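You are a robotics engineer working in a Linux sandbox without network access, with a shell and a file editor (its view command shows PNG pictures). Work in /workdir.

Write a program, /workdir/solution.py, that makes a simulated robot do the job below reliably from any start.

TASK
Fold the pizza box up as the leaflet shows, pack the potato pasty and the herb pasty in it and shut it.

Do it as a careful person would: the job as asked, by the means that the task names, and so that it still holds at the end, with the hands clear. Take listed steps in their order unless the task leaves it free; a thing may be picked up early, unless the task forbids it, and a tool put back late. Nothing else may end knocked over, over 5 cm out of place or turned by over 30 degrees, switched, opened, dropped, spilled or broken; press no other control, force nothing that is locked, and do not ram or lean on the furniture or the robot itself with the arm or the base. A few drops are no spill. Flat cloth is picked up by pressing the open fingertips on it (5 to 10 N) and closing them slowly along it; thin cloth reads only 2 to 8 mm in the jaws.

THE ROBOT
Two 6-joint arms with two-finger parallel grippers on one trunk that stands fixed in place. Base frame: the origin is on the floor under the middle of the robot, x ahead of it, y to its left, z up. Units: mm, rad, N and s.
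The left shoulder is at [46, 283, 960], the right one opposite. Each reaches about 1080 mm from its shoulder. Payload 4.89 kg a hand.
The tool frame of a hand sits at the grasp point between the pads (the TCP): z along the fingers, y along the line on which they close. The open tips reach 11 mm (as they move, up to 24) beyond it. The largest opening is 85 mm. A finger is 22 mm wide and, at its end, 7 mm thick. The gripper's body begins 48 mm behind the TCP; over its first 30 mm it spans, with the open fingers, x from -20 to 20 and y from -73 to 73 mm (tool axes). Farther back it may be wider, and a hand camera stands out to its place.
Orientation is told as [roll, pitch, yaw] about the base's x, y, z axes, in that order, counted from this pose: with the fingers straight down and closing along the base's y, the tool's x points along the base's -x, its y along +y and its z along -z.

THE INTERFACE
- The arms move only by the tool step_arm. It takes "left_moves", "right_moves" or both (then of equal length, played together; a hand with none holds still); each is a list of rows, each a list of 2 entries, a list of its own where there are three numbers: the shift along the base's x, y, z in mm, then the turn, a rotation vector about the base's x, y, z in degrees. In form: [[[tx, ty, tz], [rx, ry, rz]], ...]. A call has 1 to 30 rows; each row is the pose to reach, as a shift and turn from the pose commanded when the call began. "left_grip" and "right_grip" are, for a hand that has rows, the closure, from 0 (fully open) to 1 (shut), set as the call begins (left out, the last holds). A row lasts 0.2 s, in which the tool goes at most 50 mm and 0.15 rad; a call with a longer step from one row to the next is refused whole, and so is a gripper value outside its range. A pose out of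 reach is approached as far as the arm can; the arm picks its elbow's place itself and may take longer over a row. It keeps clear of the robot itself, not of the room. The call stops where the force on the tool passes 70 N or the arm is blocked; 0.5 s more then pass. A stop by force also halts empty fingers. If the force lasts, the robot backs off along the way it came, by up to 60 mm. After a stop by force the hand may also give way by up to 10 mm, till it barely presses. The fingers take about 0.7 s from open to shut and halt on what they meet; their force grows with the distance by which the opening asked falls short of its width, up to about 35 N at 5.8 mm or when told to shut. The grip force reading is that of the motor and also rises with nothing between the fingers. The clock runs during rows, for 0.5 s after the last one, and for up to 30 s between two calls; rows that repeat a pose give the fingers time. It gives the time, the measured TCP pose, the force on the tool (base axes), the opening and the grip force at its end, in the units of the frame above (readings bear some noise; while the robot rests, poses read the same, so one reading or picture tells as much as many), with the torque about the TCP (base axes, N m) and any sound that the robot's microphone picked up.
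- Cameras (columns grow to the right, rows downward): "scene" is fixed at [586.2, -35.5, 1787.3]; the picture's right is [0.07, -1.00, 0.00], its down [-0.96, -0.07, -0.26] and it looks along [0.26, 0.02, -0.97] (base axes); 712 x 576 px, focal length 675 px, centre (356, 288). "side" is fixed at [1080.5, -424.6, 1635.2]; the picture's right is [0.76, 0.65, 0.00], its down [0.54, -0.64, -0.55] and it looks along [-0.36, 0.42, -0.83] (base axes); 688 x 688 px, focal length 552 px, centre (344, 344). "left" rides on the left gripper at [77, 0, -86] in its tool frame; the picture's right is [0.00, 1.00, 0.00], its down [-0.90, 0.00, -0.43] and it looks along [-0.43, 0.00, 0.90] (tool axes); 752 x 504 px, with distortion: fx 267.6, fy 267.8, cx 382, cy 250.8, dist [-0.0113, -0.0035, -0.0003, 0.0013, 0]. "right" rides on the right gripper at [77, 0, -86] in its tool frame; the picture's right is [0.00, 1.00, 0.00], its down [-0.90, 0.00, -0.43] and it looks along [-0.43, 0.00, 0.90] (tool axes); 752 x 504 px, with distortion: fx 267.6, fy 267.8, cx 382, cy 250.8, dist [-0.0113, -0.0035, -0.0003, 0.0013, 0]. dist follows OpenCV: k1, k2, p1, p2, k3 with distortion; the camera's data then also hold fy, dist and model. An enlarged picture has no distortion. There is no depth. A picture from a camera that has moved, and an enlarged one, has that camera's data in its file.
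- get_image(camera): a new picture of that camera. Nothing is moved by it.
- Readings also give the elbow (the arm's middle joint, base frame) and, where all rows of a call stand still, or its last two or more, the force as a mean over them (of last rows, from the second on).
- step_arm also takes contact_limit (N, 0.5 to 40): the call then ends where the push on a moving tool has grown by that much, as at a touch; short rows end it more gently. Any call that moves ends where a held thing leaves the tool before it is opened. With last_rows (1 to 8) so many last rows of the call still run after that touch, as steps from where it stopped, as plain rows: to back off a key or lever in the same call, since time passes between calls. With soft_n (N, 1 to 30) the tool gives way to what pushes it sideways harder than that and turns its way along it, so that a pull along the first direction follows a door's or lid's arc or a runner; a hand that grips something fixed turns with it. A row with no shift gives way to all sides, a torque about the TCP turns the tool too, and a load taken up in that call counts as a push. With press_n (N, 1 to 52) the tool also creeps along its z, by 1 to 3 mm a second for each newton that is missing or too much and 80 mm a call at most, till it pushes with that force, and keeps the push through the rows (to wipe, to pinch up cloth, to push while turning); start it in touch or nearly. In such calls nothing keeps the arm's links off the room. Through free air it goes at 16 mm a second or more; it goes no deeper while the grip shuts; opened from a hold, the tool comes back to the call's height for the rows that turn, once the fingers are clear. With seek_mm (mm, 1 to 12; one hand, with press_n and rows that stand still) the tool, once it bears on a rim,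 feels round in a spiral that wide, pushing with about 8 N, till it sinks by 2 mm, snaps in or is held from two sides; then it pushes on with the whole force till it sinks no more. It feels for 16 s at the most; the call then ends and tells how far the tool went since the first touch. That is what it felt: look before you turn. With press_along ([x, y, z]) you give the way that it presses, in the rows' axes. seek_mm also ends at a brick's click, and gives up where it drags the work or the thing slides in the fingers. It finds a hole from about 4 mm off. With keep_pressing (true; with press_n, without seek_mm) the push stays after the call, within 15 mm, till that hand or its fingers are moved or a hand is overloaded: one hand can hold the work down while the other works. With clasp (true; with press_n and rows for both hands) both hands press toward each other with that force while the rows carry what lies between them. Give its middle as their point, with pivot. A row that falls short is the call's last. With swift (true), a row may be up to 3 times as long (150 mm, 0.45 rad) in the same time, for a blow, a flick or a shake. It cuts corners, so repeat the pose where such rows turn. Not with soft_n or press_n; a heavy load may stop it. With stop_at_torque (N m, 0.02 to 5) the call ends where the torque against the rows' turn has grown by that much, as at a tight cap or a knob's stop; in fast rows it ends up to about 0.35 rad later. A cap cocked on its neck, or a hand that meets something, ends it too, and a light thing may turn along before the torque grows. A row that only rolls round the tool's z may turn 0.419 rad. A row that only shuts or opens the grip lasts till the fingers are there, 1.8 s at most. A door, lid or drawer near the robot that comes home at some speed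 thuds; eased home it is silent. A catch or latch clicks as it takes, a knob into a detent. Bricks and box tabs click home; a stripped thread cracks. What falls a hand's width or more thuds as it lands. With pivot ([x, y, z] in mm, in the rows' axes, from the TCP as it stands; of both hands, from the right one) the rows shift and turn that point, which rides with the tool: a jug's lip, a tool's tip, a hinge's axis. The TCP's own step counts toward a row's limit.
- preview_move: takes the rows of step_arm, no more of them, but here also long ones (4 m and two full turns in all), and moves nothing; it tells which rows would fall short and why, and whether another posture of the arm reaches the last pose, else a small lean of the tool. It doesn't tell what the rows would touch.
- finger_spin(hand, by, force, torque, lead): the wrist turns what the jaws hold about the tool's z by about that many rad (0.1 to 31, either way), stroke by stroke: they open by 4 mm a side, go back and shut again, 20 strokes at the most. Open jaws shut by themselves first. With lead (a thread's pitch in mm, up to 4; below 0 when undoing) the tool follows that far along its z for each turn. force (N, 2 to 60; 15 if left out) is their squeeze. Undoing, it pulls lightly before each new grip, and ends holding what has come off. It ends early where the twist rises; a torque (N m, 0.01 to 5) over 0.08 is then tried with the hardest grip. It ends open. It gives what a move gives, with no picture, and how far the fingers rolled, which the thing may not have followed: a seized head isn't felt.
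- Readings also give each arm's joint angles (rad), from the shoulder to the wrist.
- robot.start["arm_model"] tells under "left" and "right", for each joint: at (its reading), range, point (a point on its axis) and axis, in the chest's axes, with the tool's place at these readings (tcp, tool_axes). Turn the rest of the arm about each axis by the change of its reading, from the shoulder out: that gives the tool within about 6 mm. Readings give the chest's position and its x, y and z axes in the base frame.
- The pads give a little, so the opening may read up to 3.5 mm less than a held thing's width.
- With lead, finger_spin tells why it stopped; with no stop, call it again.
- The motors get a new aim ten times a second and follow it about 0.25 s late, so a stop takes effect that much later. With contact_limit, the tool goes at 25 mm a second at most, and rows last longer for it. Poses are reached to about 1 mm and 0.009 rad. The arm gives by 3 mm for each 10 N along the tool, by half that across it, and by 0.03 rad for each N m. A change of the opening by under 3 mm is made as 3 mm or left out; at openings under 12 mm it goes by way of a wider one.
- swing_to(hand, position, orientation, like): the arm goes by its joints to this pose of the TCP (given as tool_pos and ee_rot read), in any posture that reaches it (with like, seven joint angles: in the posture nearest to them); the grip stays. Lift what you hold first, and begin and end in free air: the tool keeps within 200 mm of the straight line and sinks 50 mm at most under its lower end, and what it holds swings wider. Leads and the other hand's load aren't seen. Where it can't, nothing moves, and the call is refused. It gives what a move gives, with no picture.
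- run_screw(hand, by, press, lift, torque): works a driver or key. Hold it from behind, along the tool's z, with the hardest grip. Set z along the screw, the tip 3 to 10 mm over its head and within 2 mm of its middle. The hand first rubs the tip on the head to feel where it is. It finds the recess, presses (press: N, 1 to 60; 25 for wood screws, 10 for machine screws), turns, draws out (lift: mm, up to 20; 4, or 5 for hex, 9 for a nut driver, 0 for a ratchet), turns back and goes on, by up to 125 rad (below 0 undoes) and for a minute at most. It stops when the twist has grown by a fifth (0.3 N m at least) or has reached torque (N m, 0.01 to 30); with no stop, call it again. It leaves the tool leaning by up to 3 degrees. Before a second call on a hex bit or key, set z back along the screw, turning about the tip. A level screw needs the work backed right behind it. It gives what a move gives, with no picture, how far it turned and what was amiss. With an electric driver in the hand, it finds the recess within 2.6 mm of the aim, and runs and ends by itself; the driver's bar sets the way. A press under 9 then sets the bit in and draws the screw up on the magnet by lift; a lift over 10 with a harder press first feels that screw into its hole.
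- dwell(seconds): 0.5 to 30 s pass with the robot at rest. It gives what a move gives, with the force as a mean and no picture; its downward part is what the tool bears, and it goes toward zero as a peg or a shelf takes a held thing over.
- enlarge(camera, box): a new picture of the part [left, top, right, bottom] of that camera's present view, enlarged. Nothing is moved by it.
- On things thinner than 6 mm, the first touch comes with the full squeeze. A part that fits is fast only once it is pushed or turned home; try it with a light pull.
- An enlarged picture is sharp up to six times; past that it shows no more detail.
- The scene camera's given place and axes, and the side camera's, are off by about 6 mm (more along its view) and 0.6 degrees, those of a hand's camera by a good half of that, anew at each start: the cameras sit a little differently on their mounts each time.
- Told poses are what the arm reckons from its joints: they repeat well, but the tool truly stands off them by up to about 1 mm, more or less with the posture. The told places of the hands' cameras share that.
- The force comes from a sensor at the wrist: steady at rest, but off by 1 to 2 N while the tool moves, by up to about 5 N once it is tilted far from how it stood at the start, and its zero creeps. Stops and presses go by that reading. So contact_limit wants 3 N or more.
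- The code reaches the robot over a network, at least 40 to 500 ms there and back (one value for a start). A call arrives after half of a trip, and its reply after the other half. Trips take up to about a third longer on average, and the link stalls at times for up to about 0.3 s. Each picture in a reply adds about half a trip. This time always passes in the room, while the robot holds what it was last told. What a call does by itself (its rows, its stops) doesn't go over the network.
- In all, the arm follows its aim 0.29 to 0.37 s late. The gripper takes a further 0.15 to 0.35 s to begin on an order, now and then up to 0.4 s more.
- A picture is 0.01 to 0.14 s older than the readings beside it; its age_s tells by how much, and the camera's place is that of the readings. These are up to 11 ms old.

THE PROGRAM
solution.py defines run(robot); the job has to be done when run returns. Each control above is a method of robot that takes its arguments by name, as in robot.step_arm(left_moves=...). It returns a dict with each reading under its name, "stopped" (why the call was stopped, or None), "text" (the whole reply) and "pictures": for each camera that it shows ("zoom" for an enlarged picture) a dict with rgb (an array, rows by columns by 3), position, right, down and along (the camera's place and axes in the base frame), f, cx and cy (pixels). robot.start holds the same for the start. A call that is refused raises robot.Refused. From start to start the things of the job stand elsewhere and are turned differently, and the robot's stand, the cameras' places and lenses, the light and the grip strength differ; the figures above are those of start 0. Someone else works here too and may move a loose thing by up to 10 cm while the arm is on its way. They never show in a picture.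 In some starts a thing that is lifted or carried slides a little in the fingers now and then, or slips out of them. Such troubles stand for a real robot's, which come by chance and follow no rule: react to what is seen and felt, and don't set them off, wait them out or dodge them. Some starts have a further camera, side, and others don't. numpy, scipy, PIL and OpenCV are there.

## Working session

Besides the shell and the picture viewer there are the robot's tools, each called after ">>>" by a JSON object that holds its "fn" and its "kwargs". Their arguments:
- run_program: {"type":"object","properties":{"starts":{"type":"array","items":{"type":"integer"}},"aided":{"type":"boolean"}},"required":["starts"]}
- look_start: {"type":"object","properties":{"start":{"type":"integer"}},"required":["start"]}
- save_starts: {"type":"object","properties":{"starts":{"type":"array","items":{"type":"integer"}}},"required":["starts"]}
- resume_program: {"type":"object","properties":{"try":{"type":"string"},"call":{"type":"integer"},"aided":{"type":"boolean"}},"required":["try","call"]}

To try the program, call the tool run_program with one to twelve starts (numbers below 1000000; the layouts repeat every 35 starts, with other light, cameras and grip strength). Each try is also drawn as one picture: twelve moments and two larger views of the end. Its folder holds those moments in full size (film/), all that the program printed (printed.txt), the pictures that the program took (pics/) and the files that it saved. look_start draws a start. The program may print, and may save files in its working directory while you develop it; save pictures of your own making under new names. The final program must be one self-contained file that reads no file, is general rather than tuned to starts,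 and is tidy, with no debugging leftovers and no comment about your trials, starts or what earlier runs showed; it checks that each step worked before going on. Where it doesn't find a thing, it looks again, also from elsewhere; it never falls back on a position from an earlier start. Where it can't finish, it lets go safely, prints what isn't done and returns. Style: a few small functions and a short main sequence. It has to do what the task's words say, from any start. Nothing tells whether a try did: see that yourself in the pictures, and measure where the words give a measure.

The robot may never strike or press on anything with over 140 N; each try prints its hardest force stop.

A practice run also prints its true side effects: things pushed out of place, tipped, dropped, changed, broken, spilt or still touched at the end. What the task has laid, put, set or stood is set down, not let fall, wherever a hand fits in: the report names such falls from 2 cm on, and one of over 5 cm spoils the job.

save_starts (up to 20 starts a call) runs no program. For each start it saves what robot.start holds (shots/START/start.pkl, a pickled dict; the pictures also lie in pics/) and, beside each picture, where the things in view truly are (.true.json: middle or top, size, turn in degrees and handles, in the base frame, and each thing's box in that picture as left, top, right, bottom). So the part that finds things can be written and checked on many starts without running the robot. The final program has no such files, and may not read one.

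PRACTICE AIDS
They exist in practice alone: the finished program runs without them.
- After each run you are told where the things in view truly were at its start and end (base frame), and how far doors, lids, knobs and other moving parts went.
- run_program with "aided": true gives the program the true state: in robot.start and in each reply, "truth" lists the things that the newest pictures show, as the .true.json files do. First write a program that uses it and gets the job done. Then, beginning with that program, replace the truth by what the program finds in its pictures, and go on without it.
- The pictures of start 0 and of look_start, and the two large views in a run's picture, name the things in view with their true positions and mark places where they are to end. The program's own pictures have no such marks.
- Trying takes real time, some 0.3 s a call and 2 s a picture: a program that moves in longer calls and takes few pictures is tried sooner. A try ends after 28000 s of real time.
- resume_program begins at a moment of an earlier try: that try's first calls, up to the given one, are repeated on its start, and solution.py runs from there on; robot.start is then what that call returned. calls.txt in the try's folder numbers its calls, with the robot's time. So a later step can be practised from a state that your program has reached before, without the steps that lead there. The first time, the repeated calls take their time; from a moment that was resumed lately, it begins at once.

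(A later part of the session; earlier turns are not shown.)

>>> {"fn": "run_program", "kwargs": {"starts": [34,69,104,25,18,24], "aided": true}}

```text
start 34: the program ran to its end; ended at 117 s after 57 calls; force stops 0; side effects: none; picture: runs/058_start34/film.png
truly, at the start (base frame, mm): pizza box middle [815.0, 282.0, 741.0], turned 176.0 degrees; potato pasty middle [1001.0, -252.0, 763.0], turned 42.0 degrees; pizza box inside top [815.0, 280.0, 743.0], turned 176.0 degrees; herb pasty middle [941.0, -172.0, 763.0], turned 33.0 degrees; pizza box right side middle [709.0, 289.0, 741.0], turned to 0.0 degrees (shut 90.0, open 0.0); pizza box right front ear middle [717.0, 401.0, 741.0], turned to -0.0 degrees (shut 90.0, open 0.0); pizza box front wall middle [823.0, 393.0, 741.0], turned to -0.0 degrees (shut 90.0, open 0.0); pizza box wall top middle [825.0, 420.0, 741.0], turned to -0.0 degrees (shut 90.0, open 0.0); pizza box right back ear middle [702.0, 178.0, 741.0], turned to 0.0 degrees (shut 90.0, open 0.0); pizza box inner wall middle [827.0, 448.0, 741.0], turned to 0.0 degrees (shut 90.0, open 0.0); pizza box back wall middle [808.0, 171.0, 741.0], turned to -0.0 degrees (shut 90.0, open 0.0); pizza box left side middle [921.0, 274.0, 741.0], turned to 0.0 degrees (shut 90.0, open 0.0); pizza box left front ear middle [929.0, 387.0, 741.0], turned to -0.0 degrees (shut 90.0, open 0.0); pizza box right lid wing middle [705.0, 68.0, 741.0], turned to 0.0 degrees (shut 90.0, open 0.0); pizza box left back ear middle [914.0, 164.0, 741.0], turned to 0.0 degrees (shut 90.0, open 0.0); pizza box lid middle [801.0, 65.0, 741.0], turned to 0.0 degrees (shut 90.0, open 0.0)
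truly, at the end (base frame, mm): pizza box middle [682.0, 173.0, 742.0], turned 0.0 degrees; potato pasty middle [1001.0, -252.0, 763.0], turned 42.0 degrees; pizza box inside top [682.0, 174.0, 743.0], turned 0.0 degrees; herb pasty middle [941.0, -172.0, 763.0], turned 33.0 degrees; pizza box inner wall middle [682.0, 6.0, 742.0], turned to -0.0 degrees (shut 90.0, open 0.0); pizza box wall top middle [682.0, 34.0, 742.0], turned to 0.3 degrees (shut 90.0, open 0.0); pizza box front wall middle [682.0, 61.0, 742.0], turned to 0.0 degrees (shut 90.0, open 0.0); pizza box right side middle [788.0, 173.0, 742.0], turned to 0.1 degrees (shut 90.0, open 0.0); pizza box right front ear middle [788.0, 61.0, 742.0], turned to 0.0 degrees (shut 90.0, open 0.0); pizza box left front ear middle [576.0, 60.0, 742.0], turned to 0.1 degrees (shut 90.0, open 0.0); pizza box back wall middle [681.0, 284.0, 742.0], turned to -0.0 degrees (shut 90.0, open 0.0); pizza box right back ear middle [787.0, 284.0, 742.0], turned to 0.0 degrees (shut 90.0, open 0.0); pizza box left side middle [575.0, 172.0, 742.0], turned to 0.1 degrees (shut 90.0, open 0.0); pizza box left back ear middle [575.0, 283.0, 742.0], turned to 0.2 degrees (shut 90.0, open 0.0); pizza box lid middle [681.0, 390.0, 741.0], turned to 0.0 degrees (shut 90.0, open 0.0); pizza box right lid wing middle [777.0, 394.0, 742.0], turned to 0.2 degrees (shut 90.0, open 0.0)
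truly, parts that move: pizza box right side turns from 90 (shut) to 0 (open) degrees: 0 at the start, 0 to 0.1 on the way, 0.1 at the end; pizza box right front ear turns from 90 (shut) to 0 (open) degrees: -0 at the start, -0 to -0 on the way, 0 at the end; pizza box front wall turns from 90 (shut) to 0 (open) degrees: -0 at the start, -0 to -0 on the way, 0 at the end; pizza box wall top turns from 90 (shut) to 0 (open) degrees: -0 at the start, -0 to 0.3 on the way, 0.3 at the end; pizza box right back ear turns from 90 (shut) to 0 (open) degrees: 0 at the start, 0 to 0.4 on the way, 0 at the end; pizza box inner wall turns from 90 (shut) to 0 (open) degrees: 0 at the start, 0 to 0 on the way, -0 at the end; pizza box back wall turns from 90 (shut) to 0 (open) degrees: -0 at the start, -0 to 0.2 on the way, -0 at the end; pizza box left side turns from 90 (shut) to 0 (open) degrees: 0 at the start, -0.1 to 0.1 on the way, 0.1 at the end
12s blank [815.  280.5 740. ] 176.4 mid [810.5 207.6] len 1003.3333333333334 edge 631.3 true ([815.0, 282.0, 741.0], 176.0)
26s dragged: e=[-0.7  1.6 -3.5] F=[-5.5  2.6 16.3] w=0.0  [ 9.3  3.7 19.2]
30s blank [762.9 321.9 740. ] 136.8 mid [ 81.5 268.7] len 905.0 edge None true ([764.0, 323.0, 742.0], 136.0)
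40s dragged: e=[-0.3  1.5 -3.4] F=[-5.3  4.3 15.8] w=0.0  [ 7.1  2.2 16.6]
44s blank [760.  291.2 740. ] 107.3 mid [ 59.  269.4] len 740.0 edge None true ([761.0, 292.0, 742.0], 107.0)
55s dragged: e=[ 0.4  2.4 -3.2] F=[-3.5  5.8 16.8] w=0.0  [ 7.4  1.1 19.7]
59s blank [764.4 245.4 740. ] 72.3 mid [ 63.5 267.6] len 740.0 edge None true ([766.0, 246.0, 742.0], 72.0)
70s dragged: e=[ 0.1  3.2 -3.3] F=[-5.1  5.6 16.7] w=0.0  [ 4.9 -3.1 16. ]
74s blank [753.1 216.1 740. ] 31.2 mid [ 84.  278.5] len 830.0 edge None true ([754.0, 217.0, 742.0], 31.0)
84s dragged: e=[ 1.1  2.3 -3.2] F=[-1.6  5.6 13.5] w=0.0  [ 2.   5.6 16.2]
88s blank [697.5 172.5 740. ] 8.8 mid [ 55.1 244.6] len 825.0 edge None true ([697.0, 173.0, 742.0], 9.0)
98s dragged: e=[ 0.6  3.3 -3.4] F=[-2.5  6.8 18.1] w=0.0  [ 2.3  6.9 18.3]
102s blank [686.  171.2 740. ] 2.6 mid [ 51.4 244.1] len 795.0 edge None true ([685.0, 172.0, 742.0], 2.0)
113s dragged: e=[ 2.   3.7 -3.2] F=[-0.9  7.4 15.6] w=0.0  [ 1.1  6.  15.7]
117s blank [682.3 172.  740. ] 0.5 mid [ 50.3 245. ] len 795.0 edge None true ([682.0, 173.0, 742.0], 0.0)
placed [682.3 172.  740. ] 0.5292209152079086 631.3203883495146

start 69: the program ran to its end; ended at 112 s after 57 calls; force stops 0; side effects: none; picture: runs/058_start69/film.png
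truly, at the start (base frame, mm): pizza box middle [815.0, 282.0, 741.0], turned 176.0 degrees; potato pasty middle [1001.0, -252.0, 763.0], turned 42.0 degrees; pizza box inside top [815.0, 280.0, 743.0], turned 176.0 degrees; herb pasty middle [941.0, -172.0, 763.0], turned 33.0 degrees; pizza box right side middle [709.0, 289.0, 741.0], turned to 0.0 degrees (shut 90.0, open 0.0); pizza box right back ear middle [702.0, 178.0, 741.0], turned to 0.0 degrees (shut 90.0, open 0.0); pizza box right front ear middle [717.0, 401.0, 741.0], turned to -0.0 degrees (shut 90.0, open 0.0); pizza box right lid wing middle [705.0, 68.0, 741.0], turned to 0.0 degrees (shut 90.0, open 0.0); pizza box front wall middle [823.0, 393.0, 741.0], turned to -0.0 degrees (shut 90.0, open 0.0); pizza box back wall middle [808.0, 171.0, 741.0], turned to -0.0 degrees (shut 90.0, open 0.0); pizza box wall top middle [825.0, 420.0, 741.0], turned to -0.0 degrees (shut 90.0, open 0.0); pizza box inner wall middle [827.0, 448.0, 741.0], turned to 0.0 degrees (shut 90.0, open 0.0); pizza box lid middle [801.0, 65.0, 741.0], turned to 0.0 degrees (shut 90.0, open 0.0)
truly, at the end (base frame, mm): pizza box middle [681.0, 172.0, 742.0], turned 0.0 degrees; potato pasty middle [1001.0, -252.0, 763.0], turned 42.0 degrees; pizza box inside top [681.0, 174.0, 743.0], turned 0.0 degrees; herb pasty middle [941.0, -172.0, 763.0], turned 33.0 degrees; pizza box inner wall middle [682.0, 6.0, 742.0], turned to -0.0 degrees (shut 90.0, open 0.0); pizza box wall top middle [682.0, 33.0, 742.0], turned to 0.2 degrees (shut 90.0, open 0.0); pizza box front wall middle [681.0, 61.0, 742.0], turned to 0.0 degrees (shut 90.0, open 0.0); pizza box right side middle [787.0, 173.0, 742.0], turned to 0.1 degrees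 (shut 90.0, open 0.0); pizza box right front ear middle [787.0, 60.0, 742.0], turned to 0.4 degrees (shut 90.0, open 0.0); pizza box left front ear middle [575.0, 59.0, 742.0], turned to 0.0 degrees (shut 90.0, open 0.0); pizza box back wall middle [681.0, 284.0, 741.0], turned to -0.0 degrees (shut 90.0, open 0.0); pizza box right back ear middle [787.0, 283.0, 742.0], turned to 0.1 degrees (shut 90.0, open 0.0); pizza box left side middle [575.0, 172.0, 742.0], turned to 0.0 degrees (shut 90.0, open 0.0); pizza box left back ear middle [575.0, 283.0, 742.0], turned to 0.2 degrees (shut 90.0, open 0.0); pizza box lid middle [680.0, 390.0, 741.0], turned to -0.0 degrees (shut 90.0, open 0.0); pizza box right lid wing middle [776.0, 393.0, 742.0], turned to 0.1 degrees (shut 90.0, open 0.0)
truly, parts that move: pizza box right side turns from 90 (shut) to 0 (open) degrees: 0 at the start, 0 to 0.1 on the way, 0.1 at the end; pizza box right back ear turns from 90 (shut) to 0 (open) degrees: 0 at the start, 0 to 0.3 on the way, 0.1 at the end; pizza box right front ear turns from 90 (shut) to 0 (open) degrees: -0 at the start, -0 to 0.7 on the way, 0.4 at the end; pizza box right lid wing turns from 90 (shut) to 0 (open) degrees: 0 at the start, 0 to 0.1 on the way, 0.1 at the end; pizza box front wall turns from 90 (shut) to 0 (open) degrees: -0 at the start, -0 to -0 on the way, 0 at the end; pizza box back wall turns from 90 (shut) to 0 (open) degrees: -0 at the start, -0 to 0.2 on the way, -0 at the end; pizza box wall top turns from 90 (shut) to 0 (open) degrees: -0 at the start, -0 to 0.3 on the way, 0.2 at the end; pizza box inner wall turns from 90 (shut) to 0 (open) degrees: 0 at the start, 0 to 0 on the way, -0 at the end
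11s blank [815.9 281.1 740. ] 176.3 mid [811.2 208.2] len 1008.3333333333334 edge 631.5 true ([815.0, 282.0, 741.0], 176.0)
26s dragged: e=[-0.8  1.9 -3.8] F=[-7.   3.3 16.6] w=0.0  [ 7.2  3.1 18.9]
30s blank [759.3 322.2 740. ] 136.9 mid [ 77.9 268.9] len 895.0 edge None true ([759.0, 323.0, 742.0], 137.0)
40s dragged: e=[-1.1  2.  -3.5] F=[-7.1  4.5 17.8] w=0.0  [ 6.9  3.  18. ]
44s blank [761.8 291.7 740. ] 105.9 mid [ 60.1 271.7] len 740.0 edge None true ([762.0, 292.0, 742.0], 106.0)
53s dragged: e=[-0.6  1.5 -3.8] F=[-7.1  2.1 17.7] w=0.0  [ 8.9  3.8 20.4]
56s blank [773.3 247.8 740. ] 72.5 mid [ 72.2 269.8] len 750.0 edge None true ([773.0, 248.0, 742.0], 72.0)
68s dragged: e=[ 0.   2.6 -3.6] F=[-6.1  3.5 17.1] w=0.0  [ 6.9  0.8 16. ]
72s blank [749.2 216.  740. ] 29.6 mid [ 81.6 279.5] len 825.0 edge None true ([749.0, 216.0, 742.0], 29.0)
81s dragged: e=[ 0.5  2.6 -3.7] F=[-2.1  6.4 15.8] w=0.0  [ 2.   5.2 18.9]
85s blank [692.4 173.5 740. ] 7.5 mid [ 51.2 245.8] len 805.0 edge None true ([691.0, 173.0, 742.0], 7.0)
96s dragged: e=[ 1.3  2.5 -3.7] F=[-2.7  5.6 15.8] w=0.0  [ 1.4  6.2 19.1]
100s blank [683.8 171.8 740. ] 1.9 mid [ 49.8 244.8] len 790.0 edge None true ([682.0, 172.0, 742.0], 2.0)
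108s dragged: e=[ 1.6  3.6 -3.6] F=[-0.5  7.8 17.5] w=0.0  [ 0.5  6.2 18.1]
112s blank [682.4 172.4 740. ] 0.4 mid [ 50.3 245.4] len 795.0 edge None true ([681.0, 172.0, 742.0], 0.0)
placed [682.4 172.4 740. ] 0.4080202306786319 631.5330188679245

start 104: the program ran to its end; ended at 130 s after 57 calls; force stops 0; side effects: none; picture: runs/058_start104/film.png
truly, at the start (base frame, mm): pizza box middle [815.0, 282.0, 741.0], turned 176.0 degrees; potato pasty middle [1001.0, -252.0, 763.0], turned 42.0 degrees; pizza box inside top [815.0, 280.0, 743.0], turned 176.0 degrees; herb pasty middle [941.0, -172.0, 763.0], turned 33.0 degrees; pizza box right side middle [709.0, 289.0, 741.0], turned to 0.0 degrees (shut 90.0, open 0.0); pizza box right back ear middle [702.0, 178.0, 741.0], turned to 0.0 degrees (shut 90.0, open 0.0); pizza box right front ear middle [717.0, 401.0, 741.0], turned to -0.0 degrees (shut 90.0, open 0.0); pizza box right lid wing middle [705.0, 68.0, 741.0], turned to 0.0 degrees (shut 90.0, open 0.0); pizza box back wall middle [808.0, 171.0, 741.0], turned to -0.0 degrees (shut 90.0, open 0.0); pizza box front wall middle [823.0, 393.0, 741.0], turned to -0.0 degrees (shut 90.0, open 0.0); pizza box wall top middle [825.0, 420.0, 741.0], turned to -0.0 degrees (shut 90.0, open 0.0); pizza box inner wall middle [827.0, 448.0, 741.0], turned to 0.0 degrees (shut 90.0, open 0.0); pizza box lid middle [801.0, 65.0, 741.0], turned to 0.0 degrees (shut 90.0, open 0.0)
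truly, at the end (base frame, mm): pizza box middle [681.0, 171.0, 742.0], turned 0.0 degrees; potato pasty middle [1001.0, -252.0, 763.0], turned 42.0 degrees; pizza box inside top [681.0, 173.0, 743.0], turned 0.0 degrees; herb pasty middle [941.0, -172.0, 763.0], turned 33.0 degrees; pizza box inner wall middle [682.0, 5.0, 742.0], turned to -0.0 degrees (shut 90.0, open 0.0); pizza box wall top middle [682.0, 32.0, 742.0], turned to 0.2 degrees (shut 90.0, open 0.0); pizza box front wall middle [682.0, 60.0, 742.0], turned to 0.0 degrees (shut 90.0, open 0.0); pizza box right side middle [787.0, 172.0, 742.0], turned to 0.1 degrees (shut 90.0, open 0.0); pizza box right front ear middle [788.0, 60.0, 742.0], turned to 0.0 degrees (shut 90.0, open 0.0); pizza box left front ear middle [576.0, 58.0, 742.0], turned to 0.0 degrees (shut 90.0, open 0.0); pizza box back wall middle [680.0, 283.0, 741.0], turned to -0.0 degrees (shut 90.0, open 0.0); pizza box right back ear middle [786.0, 283.0, 742.0], turned to 0.0 degrees (shut 90.0, open 0.0); pizza box left side middle [575.0, 170.0, 742.0], turned to 0.0 degrees (shut 90.0, open 0.0); pizza box left back ear middle [574.0, 281.0, 742.0], turned to 0.3 degrees (shut 90.0, open 0.0); pizza box lid middle [679.0, 389.0, 741.0], turned to 0.0 degrees (shut 90.0, open 0.0); pizza box right lid wing middle [775.0, 393.0, 742.0], turned to 0.2 degrees (shut 90.0, open 0.0)
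truly, parts that move: pizza box right side turns from 90 (shut) to 0 (open) degrees: 0 at the start, 0 to 0.1 on the way, 0.1 at the end; pizza box right back ear turns from 90 (shut) to 0 (open) degrees: 0 at the start, 0 to 0.7 on the way, 0 at the end; pizza box right front ear turns from 90 (shut) to 0 (open) degrees: -0 at the start, -0 to -0 on the way, 0 at the end; pizza box right lid wing turns from 90 (shut) to 0 (open) degrees: 0 at the start, 0 to 0.2 on the way, 0.2 at the end; pizza box back wall turns from 90 (shut) to 0 (open) degrees: -0 at the start, -0 to 0.2 on the way, -0 at the end; pizza box front wall turns from 90 (shut) to 0 (open) degrees: -0 at the start, -0 to -0 on the way, 0 at the end; pizza box wall top turns from 90 (shut) to 0 (open) degrees: -0 at the start, -0 to 0.3 on the way, 0.2 at the end; pizza box inner wall turns from 90 (shut) to 0 (open) degrees: 0 at the start, 0 to 0 on the way, -0 at the end
14s blank [815.8 282.2 740. ] 176.1 mid [810.8 209.3] len 1030.0 edge 631.0 true ([815.0, 282.0, 741.0], 176.0)
28s dragged: e=[-1.4  1.7 -3.4] F=[-6.5  3.1 16.5] w=0.0  [ 8.4  3.1 19.5]
33s blank [761.6 323.  740. ] 135.7 mid [ 79.6 270.8] len 895.0 edge None true ([762.0, 323.0, 742.0], 136.0)
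44s dragged: e=[-0.6  2.2 -3.6] F=[-7.5  4.3 17.8] w=0.0  [ 8.8  2.9 19.4]
50s blank [755.7 291.2 740. ] 107.1 mid [ 54.9 269.7] len 770.0 edge None true ([756.0, 291.0, 742.0], 107.0)
61s dragged: e=[ 0.8  1.8 -3.3] F=[-4.3  5.1 15.5] w=0.0  [ 8.4  3.2 17.8]
65s blank [761.3 248.3 740. ] 72.2 mid [ 60.8 270.6] len 705.0 edge None true ([762.0, 247.0, 742.0], 72.0)
76s dragged: e=[-0.3  2.3 -3.4] F=[-4.2  3.3 15.9] w=0.0  [ 7.3  0.2 16.6]
81s blank [748.  216.4 740. ] 29.7 mid [ 80.9 279.9] len 820.0 edge None true ([748.0, 215.0, 742.0], 30.0)
93s dragged: e=[ 1.4  2.7 -3.4] F=[-2.2  6.3 15.5] w=0.0  [ 2.6  5.6 17.9]
97s blank [693.4 172.4 740. ] 7.8 mid [ 52.4 244.7] len 815.0 edge None true ([693.0, 171.0, 742.0], 8.0)
108s dragged: e=[ 0.8  3.1 -3.5] F=[-1.4  5.8 15.9] w=0.0  [ 0.4  5.8 17.7]
113s blank [682.9 172.4 740. ] 2.0 mid [ 49.4 245.4] len 795.0 edge None true ([682.0, 171.0, 742.0], 2.0)
124s dragged: e=[ 1.3  3.6 -3.4] F=[-1.4  7.9 18.2] w=0.0  [ 0.4  5.7 18.2]
129s blank [681.7 172.6 740. ] 0.4 mid [ 50.1 245.6] len 790.0 edge None true ([681.0, 171.0, 742.0], 0.0)
placed [681.7 172.6 740. ] 0.43467705445740873 631.0

start 25: the program ran to its end; ended at 199 s after 93 calls; force stops 0; side effects: none; picture: runs/058_start25/film.png
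truly, at the start (base frame, mm): pizza box middle [834.0, 153.0, 741.0], turned 16.0 degrees; potato pasty middle [795.0, -154.0, 763.0], turned -90.0 degrees; pizza box inside top [833.0, 154.0, 743.0], turned 16.0 degrees; herb pasty middle [895.0, -162.0, 763.0], turned -99.0 degrees; pizza box left back ear middle [701.0, 230.0, 741.0], turned to 0.0 degrees (shut 90.0, open 0.0); pizza box left lid wing middle [680.0, 338.0, 741.0], turned to 0.0 degrees (shut 90.0, open 0.0); pizza box back wall middle [803.0, 260.0, 741.0], turned to -0.0 degrees (shut 90.0, open 0.0); pizza box left side middle [732.0, 123.0, 741.0], turned to 0.0 degrees (shut 90.0, open 0.0); pizza box lid middle [773.0, 361.0, 741.0], turned to 0.0 degrees (shut 90.0, open 0.0); pizza box right back ear middle [905.0, 289.0, 741.0], turned to 0.0 degrees (shut 90.0, open 0.0); pizza box lid flap middle [745.0, 459.0, 741.0], turned to 0.0 degrees (shut 90.0, open 0.0); pizza box right lid wing middle [865.0, 391.0, 741.0], turned to 0.0 degrees (shut 90.0, open 0.0); pizza box left front ear middle [763.0, 15.0, 741.0], turned to -0.0 degrees (shut 90.0, open 0.0); pizza box right side middle [936.0, 182.0, 741.0], turned to 0.0 degrees (shut 90.0, open 0.0); pizza box front wall middle [865.0, 46.0, 741.0], turned to -0.0 degrees (shut 90.0, open 0.0); pizza box wall top middle [873.0, 19.0, 741.0], turned to -0.0 degrees (shut 90.0, open 0.0)
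truly, at the end (base frame, mm): pizza box middle [732.0, 170.0, 742.0], turned 1.0 degrees; potato pasty middle [795.0, -154.0, 763.0], turned -90.0 degrees; pizza box inside top [732.0, 171.0, 743.0], turned 1.0 degrees; herb pasty middle [895.0, -162.0, 763.0], turned -99.0 degrees; pizza box inner wall middle [735.0, 3.0, 742.0], turned to 0.0 degrees (shut 90.0, open 0.0); pizza box wall top middle [734.0, 31.0, 742.0], turned to 0.3 degrees (shut 90.0, open 0.0); cooling board middle [845.0, -158.0, 746.0], turned -95.0 degrees; pizza box front wall middle [734.0, 58.0, 742.0], turned to 0.0 degrees (shut 90.0, open 0.0); pizza box right side middle [839.0, 171.0, 742.0], turned to 0.1 degrees (shut 90.0, open 0.0); pizza box left front ear middle [628.0, 56.0, 742.0], turned to 0.3 degrees (shut 90.0, open 0.0); pizza box right front ear middle [840.0, 59.0, 742.0], turned to 0.3 degrees (shut 90.0, open 0.0); pizza box back wall middle [731.0, 281.0, 742.0], turned to -0.0 degrees (shut 90.0, open 0.0); pizza box right back ear middle [837.0, 282.0, 742.0], turned to 0.1 degrees (shut 90.0, open 0.0); pizza box left side middle [626.0, 168.0, 742.0], turned to 0.0 degrees (shut 90.0, open 0.0); pizza box left back ear middle [625.0, 279.0, 742.0], turned to 0.3 degrees (shut 90.0, open 0.0); pizza box lid middle [729.0, 387.0, 741.0], turned to -0.0 degrees (shut 90.0, open 0.0)
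truly, parts that move: pizza box left back ear turns from 90 (shut) to 0 (open) degrees: 0 at the start, 0 to 1.1 on the way, 0.3 at the end; pizza box left lid wing turns from 90 (shut) to 0 (open) degrees: 0 at the start, 0 to 0.1 on the way, 0.1 at the end; pizza box back wall turns from 90 (shut) to 0 (open) degrees: -0 at the start, -0 to 0.2 on the way, -0 at the end; pizza box left side turns from 90 (shut) to 0 (open) degrees: 0 at the start, 0 to 0.1 on the way, 0 at the end; pizza box lid turns from 90 (shut) to 0 (open) degrees: 0 at the start, -1.4 to 0 on the way, -0 at the end; pizza box right back ear turns from 90 (shut) to 0 (open) degrees: 0 at the start, 0 to 0.8 on the way, 0.1 at the end; pizza box lid flap turns from 90 (shut) to 0 (open) degrees: 0 at the start, 0 to 0.3 on the way, 0.3 at the end; pizza box right lid wing turns from 90 (shut) to 0 (open) degrees: 0 at the start, 0 to 0.2 on the way, 0.2 at the end
12s blank [832.4 152.2 740. ] 16.0 mid [812.3 222.4] len 833.3333333333334 edge 679.5 true ([834.0, 153.0, 741.0], 16.0)
23s dragged: e=[ 1.2  3.2 -3.8] F=[-0.5  6.8 15.1] w=0.0  [ 4.9  3.5 17. ]
28s blank [774.6 202.9 740. ] 4.5 mid [ 89.4 275.7] len 860.0 edge None true ([776.0, 203.0, 742.0], 5.0)
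40s dragged: e=[ 4.  -1.9 -3.7] F=[ 7.1 -2.7 15.8] w=0.0  [-9.2 -4.8 19. ]
44s blank [816.6 241.4 740. ] 47.6 mid [ 83.2 290.7] len 775.0 edge None true ([818.0, 242.0, 742.0], 48.0)
54s dragged: e=[ 3.6 -0.5 -3.9] F=[ 7.1 -1.8 16.9] w=0.0  [-8.1 -5.7 15.2]
59s blank [829.6 290.1 740. ] 89.2 mid [ 77.2 291.2] len 680.0 edge None true ([832.0, 292.0, 742.0], 89.0)
70s dragged: e=[ 4.1 -1.3 -3.9] F=[ 8.1 -3.  16.3] w=0.0  [-7.9 -2.3 16.6]
74s blank [823.6 335.4 740. ] 126.5 mid [ 85.4 292. ] len 900.0 edge None true ([825.0, 337.0, 742.0], 127.0)
86s dragged: e=[ 4.1  0.  -3.7] F=[ 8.  -0.6 16.5] w=0.0  [-6.1 -5.4 18.2]
90s blank [780.1 361.6 740. ] 165.6 mid [ 82.5 290.9] len 870.0 edge None true ([781.0, 363.0, 742.0], 166.0)
--- scrambled
107s blank [779.9 361.4 740. ] 165.7 mid [ 82.4 290.7] len 616.6666666666666 edge 679.2 true ([781.0, 363.0, 742.0], 166.0)
119s dragged: e=[-0.9  1.8 -4.4] F=[-6.6  4.8 17.3] w=0.0  [ 5.3  1.1 19.1]
124s blank [808.9 320.8 740. ] 125.1 mid [ 70.  278.9] len 820.0 edge None true ([815.0, 322.0, 742.0], 125.0)
135s dragged: e=[-0.   0.6 -4. ] F=[-5.9  5.3 15.9] w=0.0  [ 4.9  0.9 17.3]
139s blank [805.5 279.7 740. ] 94.7 mid [ 53.6 273.7] len 645.0 edge None true ([811.0, 279.0, 742.0], 95.0)
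148s dragged: e=[ 0.   1.7 -3.8] F=[-6.1  3.7 16.1] w=0.0  [ 4.6 -0.4 14.4]
152s blank [816.4 235.9 740. ] 60.4 mid [ 73.8 272. ] len 755.0 edge None true ([820.0, 234.0, 742.0], 60.0)
164s dragged: e=[ 0.1  1.8 -3.9] F=[-4.6  4.1 18. ] w=0.0  [ 6.5 -1.  19.2]
168s blank [776.4 210.3 740. ] 18.2 mid [ 74.5 279.6] len 700.0 edge None true ([780.0, 208.0, 742.0], 18.0)
179s dragged: e=[ 1.3  2.4 -4. ] F=[-2.1  6.8 17.3] w=0.0  [ 1.6  6.3 17.7]
184s blank [736.1 172.6 740. ] 4.2 mid [ 51.6 245.4] len 645.0 edge None true ([739.0, 170.0, 742.0], 4.0)
195s dragged: e=[ 1.5  3.3 -3.8] F=[-1.8  5.1 15.3] w=0.0  [ 0.1  7.  17.5]
199s blank [730.4 172.2 740. ] 1.1 mid [ 49.9 245.2] len 645.0 edge None true ([732.0, 170.0, 742.0], 1.0)
placed [730.4 172.2 740. ] 1.0570514076315638 679.1511627906976

start 18: the program ran to its end; ended at 251 s after 104 calls; force stops 0; side effects: none; picture: runs/058_start18/film.png
truly, at the start (base frame, mm): pizza box middle [831.0, 213.0, 741.0], turned -9.0 degrees; potato pasty middle [855.0, -117.0, 763.0], turned -135.0 degrees; pizza box inside top [831.0, 214.0, 743.0], turned -9.0 degrees; herb pasty middle [919.0, -193.0, 763.0], turned -144.0 degrees; pizza box left side middle [726.0, 229.0, 741.0], turned to 0.0 degrees (shut 90.0, open 0.0); pizza box left back ear middle [743.0, 338.0, 741.0], turned to 0.0 degrees (shut 90.0, open 0.0); pizza box left front ear middle [709.0, 118.0, 741.0], turned to -0.0 degrees (shut 90.0, open 0.0); pizza box back wall middle [848.0, 323.0, 741.0], turned to -0.0 degrees (shut 90.0, open 0.0); pizza box front wall middle [814.0, 103.0, 741.0], turned to -0.0 degrees (shut 90.0, open 0.0); pizza box wall top middle [809.0, 75.0, 741.0], turned to -0.0 degrees (shut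 90.0, open 0.0); pizza box left lid wing middle [770.0, 445.0, 741.0], turned to 0.0 degrees (shut 90.0, open 0.0); pizza box inner wall middle [805.0, 48.0, 741.0], turned to 0.0 degrees (shut 90.0, open 0.0); pizza box lid middle [864.0, 427.0, 741.0], turned to 0.0 degrees (shut 90.0, open 0.0); pizza box right side middle [936.0, 196.0, 741.0], turned to 0.0 degrees (shut 90.0, open 0.0); cooling board middle [887.0, -155.0, 746.0], turned -140.0 degrees; pizza box right back ear middle [953.0, 306.0, 741.0], turned to 0.0 degrees (shut 90.0, open 0.0)
truly, at the end (base frame, mm): pizza box middle [726.0, 162.0, 742.0], turned -2.0 degrees; potato pasty middle [855.0, -117.0, 763.0], turned -135.0 degrees; pizza box inside top [726.0, 163.0, 743.0], turned -2.0 degrees; herb pasty middle [919.0, -193.0, 763.0], turned -144.0 degrees; pizza box inner wall middle [722.0, -5.0, 742.0], turned to 0.0 degrees (shut 90.0, open 0.0); pizza box wall top middle [722.0, 23.0, 742.0], turned to -0.0 degrees (shut 90.0, open 0.0); pizza box front wall middle [723.0, 50.0, 742.0], turned to 0.0 degrees (shut 90.0, open 0.0); cooling board middle [887.0, -155.0, 746.0], turned -140.0 degrees; pizza box right front ear middle [829.0, 46.0, 742.0], turned to 0.1 degrees (shut 90.0, open 0.0); pizza box right side middle [833.0, 159.0, 742.0], turned to 0.1 degrees (shut 90.0, open 0.0); pizza box left front ear middle [617.0, 52.0, 742.0], turned to -0.0 degrees (shut 90.0, open 0.0); pizza box right back ear middle [836.0, 269.0, 742.0], turned to 0.5 degrees (shut 90.0, open 0.0); pizza box back wall middle [730.0, 273.0, 742.0], turned to -0.0 degrees (shut 90.0, open 0.0); pizza box left side middle [620.0, 165.0, 742.0], turned to 0.1 degrees (shut 90.0, open 0.0); pizza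 box left back ear middle [624.0, 275.0, 742.0], turned to 0.0 degrees (shut 90.0, open 0.0); pizza box right lid wing middle [829.0, 379.0, 742.0], turned to 0.1 degrees (shut 90.0, open 0.0)
truly, parts that move: pizza box left side turns from 90 (shut) to 0 (open) degrees: 0 at the start, 0 to 0.1 on the way, 0.1 at the end; pizza box left back ear turns from 90 (shut) to 0 (open) degrees: 0 at the start, 0 to 0.2 on the way, 0 at the end; pizza box left front ear turns from 90 (shut) to 0 (open) degrees: -0 at the start, -0.1 to 0.1 on the way, -0 at the end; pizza box back wall turns from 90 (shut) to 0 (open) degrees: -0 at the start, -0 to -0 on the way, -0 at the end; pizza box front wall turns from 90 (shut) to 0 (open) degrees: -0 at the start, -0.3 to -0 on the way, 0 at the end; pizza box wall top turns from 90 (shut) to 0 (open) degrees: -0 at the start, -0 to -0 on the way, -0 at the end; pizza box left lid wing turns from 90 (shut) to 0 (open) degrees: 0 at the start, 0 to 0.1 on the way, 0.1 at the end; pizza box inner wall turns from 90 (shut) to 0 (open) degrees: 0 at the start, 0 to 0 on the way, 0 at the end
0.0, 742.0], -2.0)
47s dragged: e=[ 0.   2.7 -6.1] F=[-2.6  8.4 13.9] w=0.0  [ 5.9  0.9 16.9]
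51s blank [699.8 225.3 740. ] -38.5 mid [ 63.4 282.4] len 880.0 edge None true ([699.0, 224.0, 742.0], -39.0)
63s dragged: e=[-1.   1.9 -3.4] F=[-6.9  5.5 16.3] w=0.0  [ 6.  -0.4 17.9]
69s blank [680.1 268.2 740. ] -78.0 mid [ 69.7 283.4] len 765.0 edge None true ([679.0, 268.0, 741.0], -78.0)
80s dragged: e=[-0.6  2.  -3.2] F=[-4.5  5.  15.7] w=0.0  [ 7.1 -1.3 18.8]
85s blank [695.2 315.8 740. ] -118.0 mid [ 77.9 281.5] len 770.0 edge None true ([695.0, 315.0, 742.0], -118.0)
97s dragged: e=[-0.2  2.7 -3.4] F=[-5.5  6.1 18.4] w=0.0  [ 7.3  0.4 18.3]
101s blank [722.1 340.2 740. ] -146.1 mid [ 81.1 279.6] len 860.0 edge None true ([722.0, 340.0, 742.0], -146.0)
112s dragged: e=[-0.7  1.4 -3.4] F=[-7.8  3.2 16.9] w=0.0  [ 4.  -2.2 18.9]
117s blank [737.3 354.8 740. ] -163.7 mid [ 76.  284.7] len 875.0 edge None true ([737.0, 354.0, 742.0], -164.0)
--- scrambled
136s blank [737.3 354.8 740. ] -163.7 mid [ 76.  284.8] len 701.6666666666666 edge 682.9 true ([737.0, 354.0, 742.0], -164.0)
149s dragged: e=[ 3.9  0.2 -3.2] F=[ 8.7 -1.1 16.1] w=0.0  [-7.5  0.9 15.4]
154s blank [730.7 341.3 740. ] -142.4 mid [ 92.3 283.5] len 435.0 edge None true ([721.0, 340.0, 742.0], -142.0)
158s blank [728.1 343.3 740. ] -142.2 mid [ 90.  285.6] len 570.0 edge None true ([721.0, 340.0, 742.0], -142.0)
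172s dragged: e=[ 4.1  0.6 -3.4] F=[ 6.2  1.5 20.2] w=0.0  [-7.2 -5.6 15.3]
176s blank [696.2 304.8 740. ] -98.7 mid [ 85.4 293.8] len 415.0 edge None true ([687.0, 296.0, 742.0], -99.0)
180s blank [695.7 304.3 740. ] -100.0 mid [ 84.7 291.7] len 530.0 edge None true ([687.0, 296.0, 742.0], -99.0)
193s dragged: e=[ 3.9  0.2 -3.4] F=[ 8.6 -0.3 16.5] w=0.0  [-8.3 -0.7 16.8]
198s blank [715.2 246.7 740. ] -58.2 mid [ 94.4 285.1] len 580.0 edge None true ([703.0, 239.0, 742.0], -59.0)
210s dragged: e=[ 3.2  0.9 -3.5] F=[ 6.4  2.7 17.2] w=0.0  [-8.3 -3.1 15.3]
214s blank [741. 219. 740.] -23.7 mid [ 87.4 285.9] len 640.0 edge None true ([732.0, 207.0, 742.0], -24.0)
228s dragged: e=[ 3.5  3.1 -3.3] F=[ 4.5  7.4 19.4] w=0.0  [-2.4  8.1 18.5]
233s blank [733.5 179.  740. ] -5.7 mid [ 57.8 251.6] len 610.0 edge None true ([727.0, 167.0, 742.0], -6.0)
245s dragged: e=[ 1.8  3.1 -3.3] F=[ 0.3  8.5 18.7] w=0.0  [-1.2  5.5 14.9]
251s blank [732.  173.8 740. ] -1.2 mid [ 50.7 246.7] len 605.0 edge None true ([726.0, 162.0, 742.0], -2.0)
placed [732.  173.8 740. ] -1.2180310648317172 682.9024390243902

start 24: the program ran to its end; ended at 91 s after 40 calls; force stops 1, the hardest at 70 N; side effects: pastybox back is still touched; picture: runs/058_start24/film.png
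truly, at the start (base frame, mm): pizza box middle [748.0, 85.0, 741.0], turned -1.0 degrees; potato pasty middle [775.0, -323.0, 763.0], turned 33.0 degrees; pizza box inside top [748.0, 86.0, 743.0], turned -1.0 degrees; herb pasty middle [727.0, -235.0, 763.0], turned 24.0 degrees; pizza box left side middle [642.0, 87.0, 741.0], turned to 0.0 degrees (shut 90.0, open 0.0); pizza box left back ear middle [645.0, 198.0, 741.0], turned to 0.0 degrees (shut 90.0, open 0.0); pizza box left front ear middle [639.0, -25.0, 741.0], turned to -0.0 degrees (shut 90.0, open 0.0); pizza box left lid wing middle [658.0, 308.0, 741.0], turned to 0.0 degrees (shut 90.0, open 0.0); pizza box back wall middle [751.0, 196.0, 741.0], turned to -0.0 degrees (shut 90.0, open 0.0); cooling board middle [751.0, -279.0, 746.0], turned 28.0 degrees; pizza box lid middle [754.0, 302.0, 741.0], turned to 0.0 degrees (shut 90.0, open 0.0); pizza box front wall middle [745.0, -27.0, 741.0], turned to -0.0 degrees (shut 90.0, open 0.0); pizza box wall top middle [744.0, -54.0, 741.0], turned to -0.0 degrees (shut 90.0, open 0.0); pizza box inner wall middle [744.0, -82.0, 741.0], turned to 0.0 degrees (shut 90.0, open 0.0); pizza box right side middle [854.0, 82.0, 741.0], turned to 0.0 degrees (shut 90.0, open 0.0); pizza box right back ear middle [857.0, 193.0, 741.0], turned to 0.0 degrees (shut 90.0, open 0.0)
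truly, at the end (base frame, mm): pizza box middle [592.0, 339.0, 742.0], turned -134.0 degrees; potato pasty middle [775.0, -323.0, 763.0], turned 33.0 degrees; pizza box inside top [593.0, 338.0, 743.0], turned -134.0 degrees; herb pasty middle [727.0, -235.0, 763.0], turned 24.0 degrees; pizza box back wall middle [672.0, 262.0, 741.0], turned to 0.0 degrees (shut 90.0, open 0.0); pizza box left side middle [666.0, 416.0, 742.0], turned to 0.0 degrees (shut 90.0, open 0.0); pizza box right back ear middle [597.0, 186.0, 742.0], turned to 0.1 degrees (shut 90.0, open 0.0); pizza box left back ear middle [745.0, 338.0, 742.0], turned to 0.1 degrees (shut 90.0, open 0.0); pizza box lid middle [748.0, 188.0, 741.0], turned to 0.0 degrees (shut 90.0, open 0.0); pizza box right lid wing middle [683.0, 117.0, 742.0], turned to 0.0 degrees (shut 90.0, open 0.0); pizza box right side middle [518.0, 263.0, 742.0], turned to 0.0 degrees (shut 90.0, open 0.0); pizza box left front ear middle [585.0, 494.0, 742.0], turned to 0.1 degrees (shut 90.0, open 0.0); pizza box left lid wing middle [817.0, 255.0, 742.0], turned to 0.1 degrees (shut 90.0, open 0.0); pizza box front wall middle [512.0, 417.0, 741.0], turned to -0.1 degrees (shut 90.0, open 0.0); pizza box lid flap middle [820.0, 118.0, 742.0], turned to 0.1 degrees (shut 90.0, open 0.0); pizza box wall top middle [492.0, 436.0, 741.0], turned to -0.0 degrees (shut 90.0, open 0.0)
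truly, parts that move: pizza box left side turns from 90 (shut) to 0 (open) degrees: 0 at the start, 0 to 0.1 on the way, 0 at the end; pizza box left back ear turns from 90 (shut) to 0 (open) degrees: 0 at the start, 0 to 0.1 on the way, 0.1 at the end; pizza box left front ear turns from 90 (shut) to 0 (open) degrees: -0 at the start, -0 to 0.1 on the way, 0.1 at the end; pizza box left lid wing turns from 90 (shut) to 0 (open) degrees: 0 at the start, 0 to 0.1 on the way, 0.1 at the end; pizza box back wall turns from 90 (shut) to 0 (open) degrees: -0 at the start, -0 to 0.1 on the way, 0 at the end; pizza box lid turns from 90 (shut) to 0 (open) degrees: 0 at the start, -0.1 to 0 on the way, 0 at the end; pizza box front wall turns from 90 (shut) to 0 (open) degrees: -0 at the start, -0.7 to -0 on the way, -0.1 at the end; pizza box wall top turns from 90 (shut) to 0 (open) degrees: -0 at the start, -0 to -0 on the way, -0 at the end
13s blank [749.4  85.9 740. ] -1.6 mid [751.4 158.8] len 961.6666666666666 edge 582.4 true ([748.0, 85.0, 741.0], -1.0)
26s dragged: e=[ 3.8  0.2 -3.6] F=[ 7.7  0.9 17.1] w=0.0  [ 6.7 -2.  17.2]
30s blank [675.3 197.8 740. ] 0.1 mid [ 92.8 270.8] len 890.0 edge None true ([674.0, 197.0, 742.0], 0.0)
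42s dragged: e=[ 0.8  3.3 -6.4] F=[-3.3  7.7 14. ] w=0.0  [ 6.3 -2.  18.9]
47s blank [605.6 225.1 740. ] -39.6 mid [ 69.7 281.3] len 905.0 edge None true ([604.0, 224.0, 742.0], -40.0)
59s dragged: e=[-0.2  1.2 -3.5] F=[-6.8  5.6 17.8] w=0.0  [ 7.  -1.2 17.4]
64s blank [583.  270.5 740. ] -78.6 mid [ 72.2 285. ] len 715.0 edge None true ([581.0, 270.0, 741.0], -79.0)
76s dragged: e=[-0.3  1.9 -3.7] F=[-6.1  5.2 17.9] w=0.0  [ 6.9  3.6 18.5]
81s blank [599.4 317.7 740. ] -121.0 mid [ 79.6 280.1] len 775.0 edge None true ([598.0, 317.0, 742.0], -121.0)
  91s EXTRA None stopped in row 7 (left hand): the force on the tool passed its limit at 70 N (the readings are from after the stop); the commanded pose is now the measured one
EXC Trouble('a move was cut short: stopped in row 7 (left hand): the force on the tool passed its limit at 70 N (the readings are from after the stop); the commanded pose is now the measured one') ['main:1331', 'drag:536', 'move:122']
```

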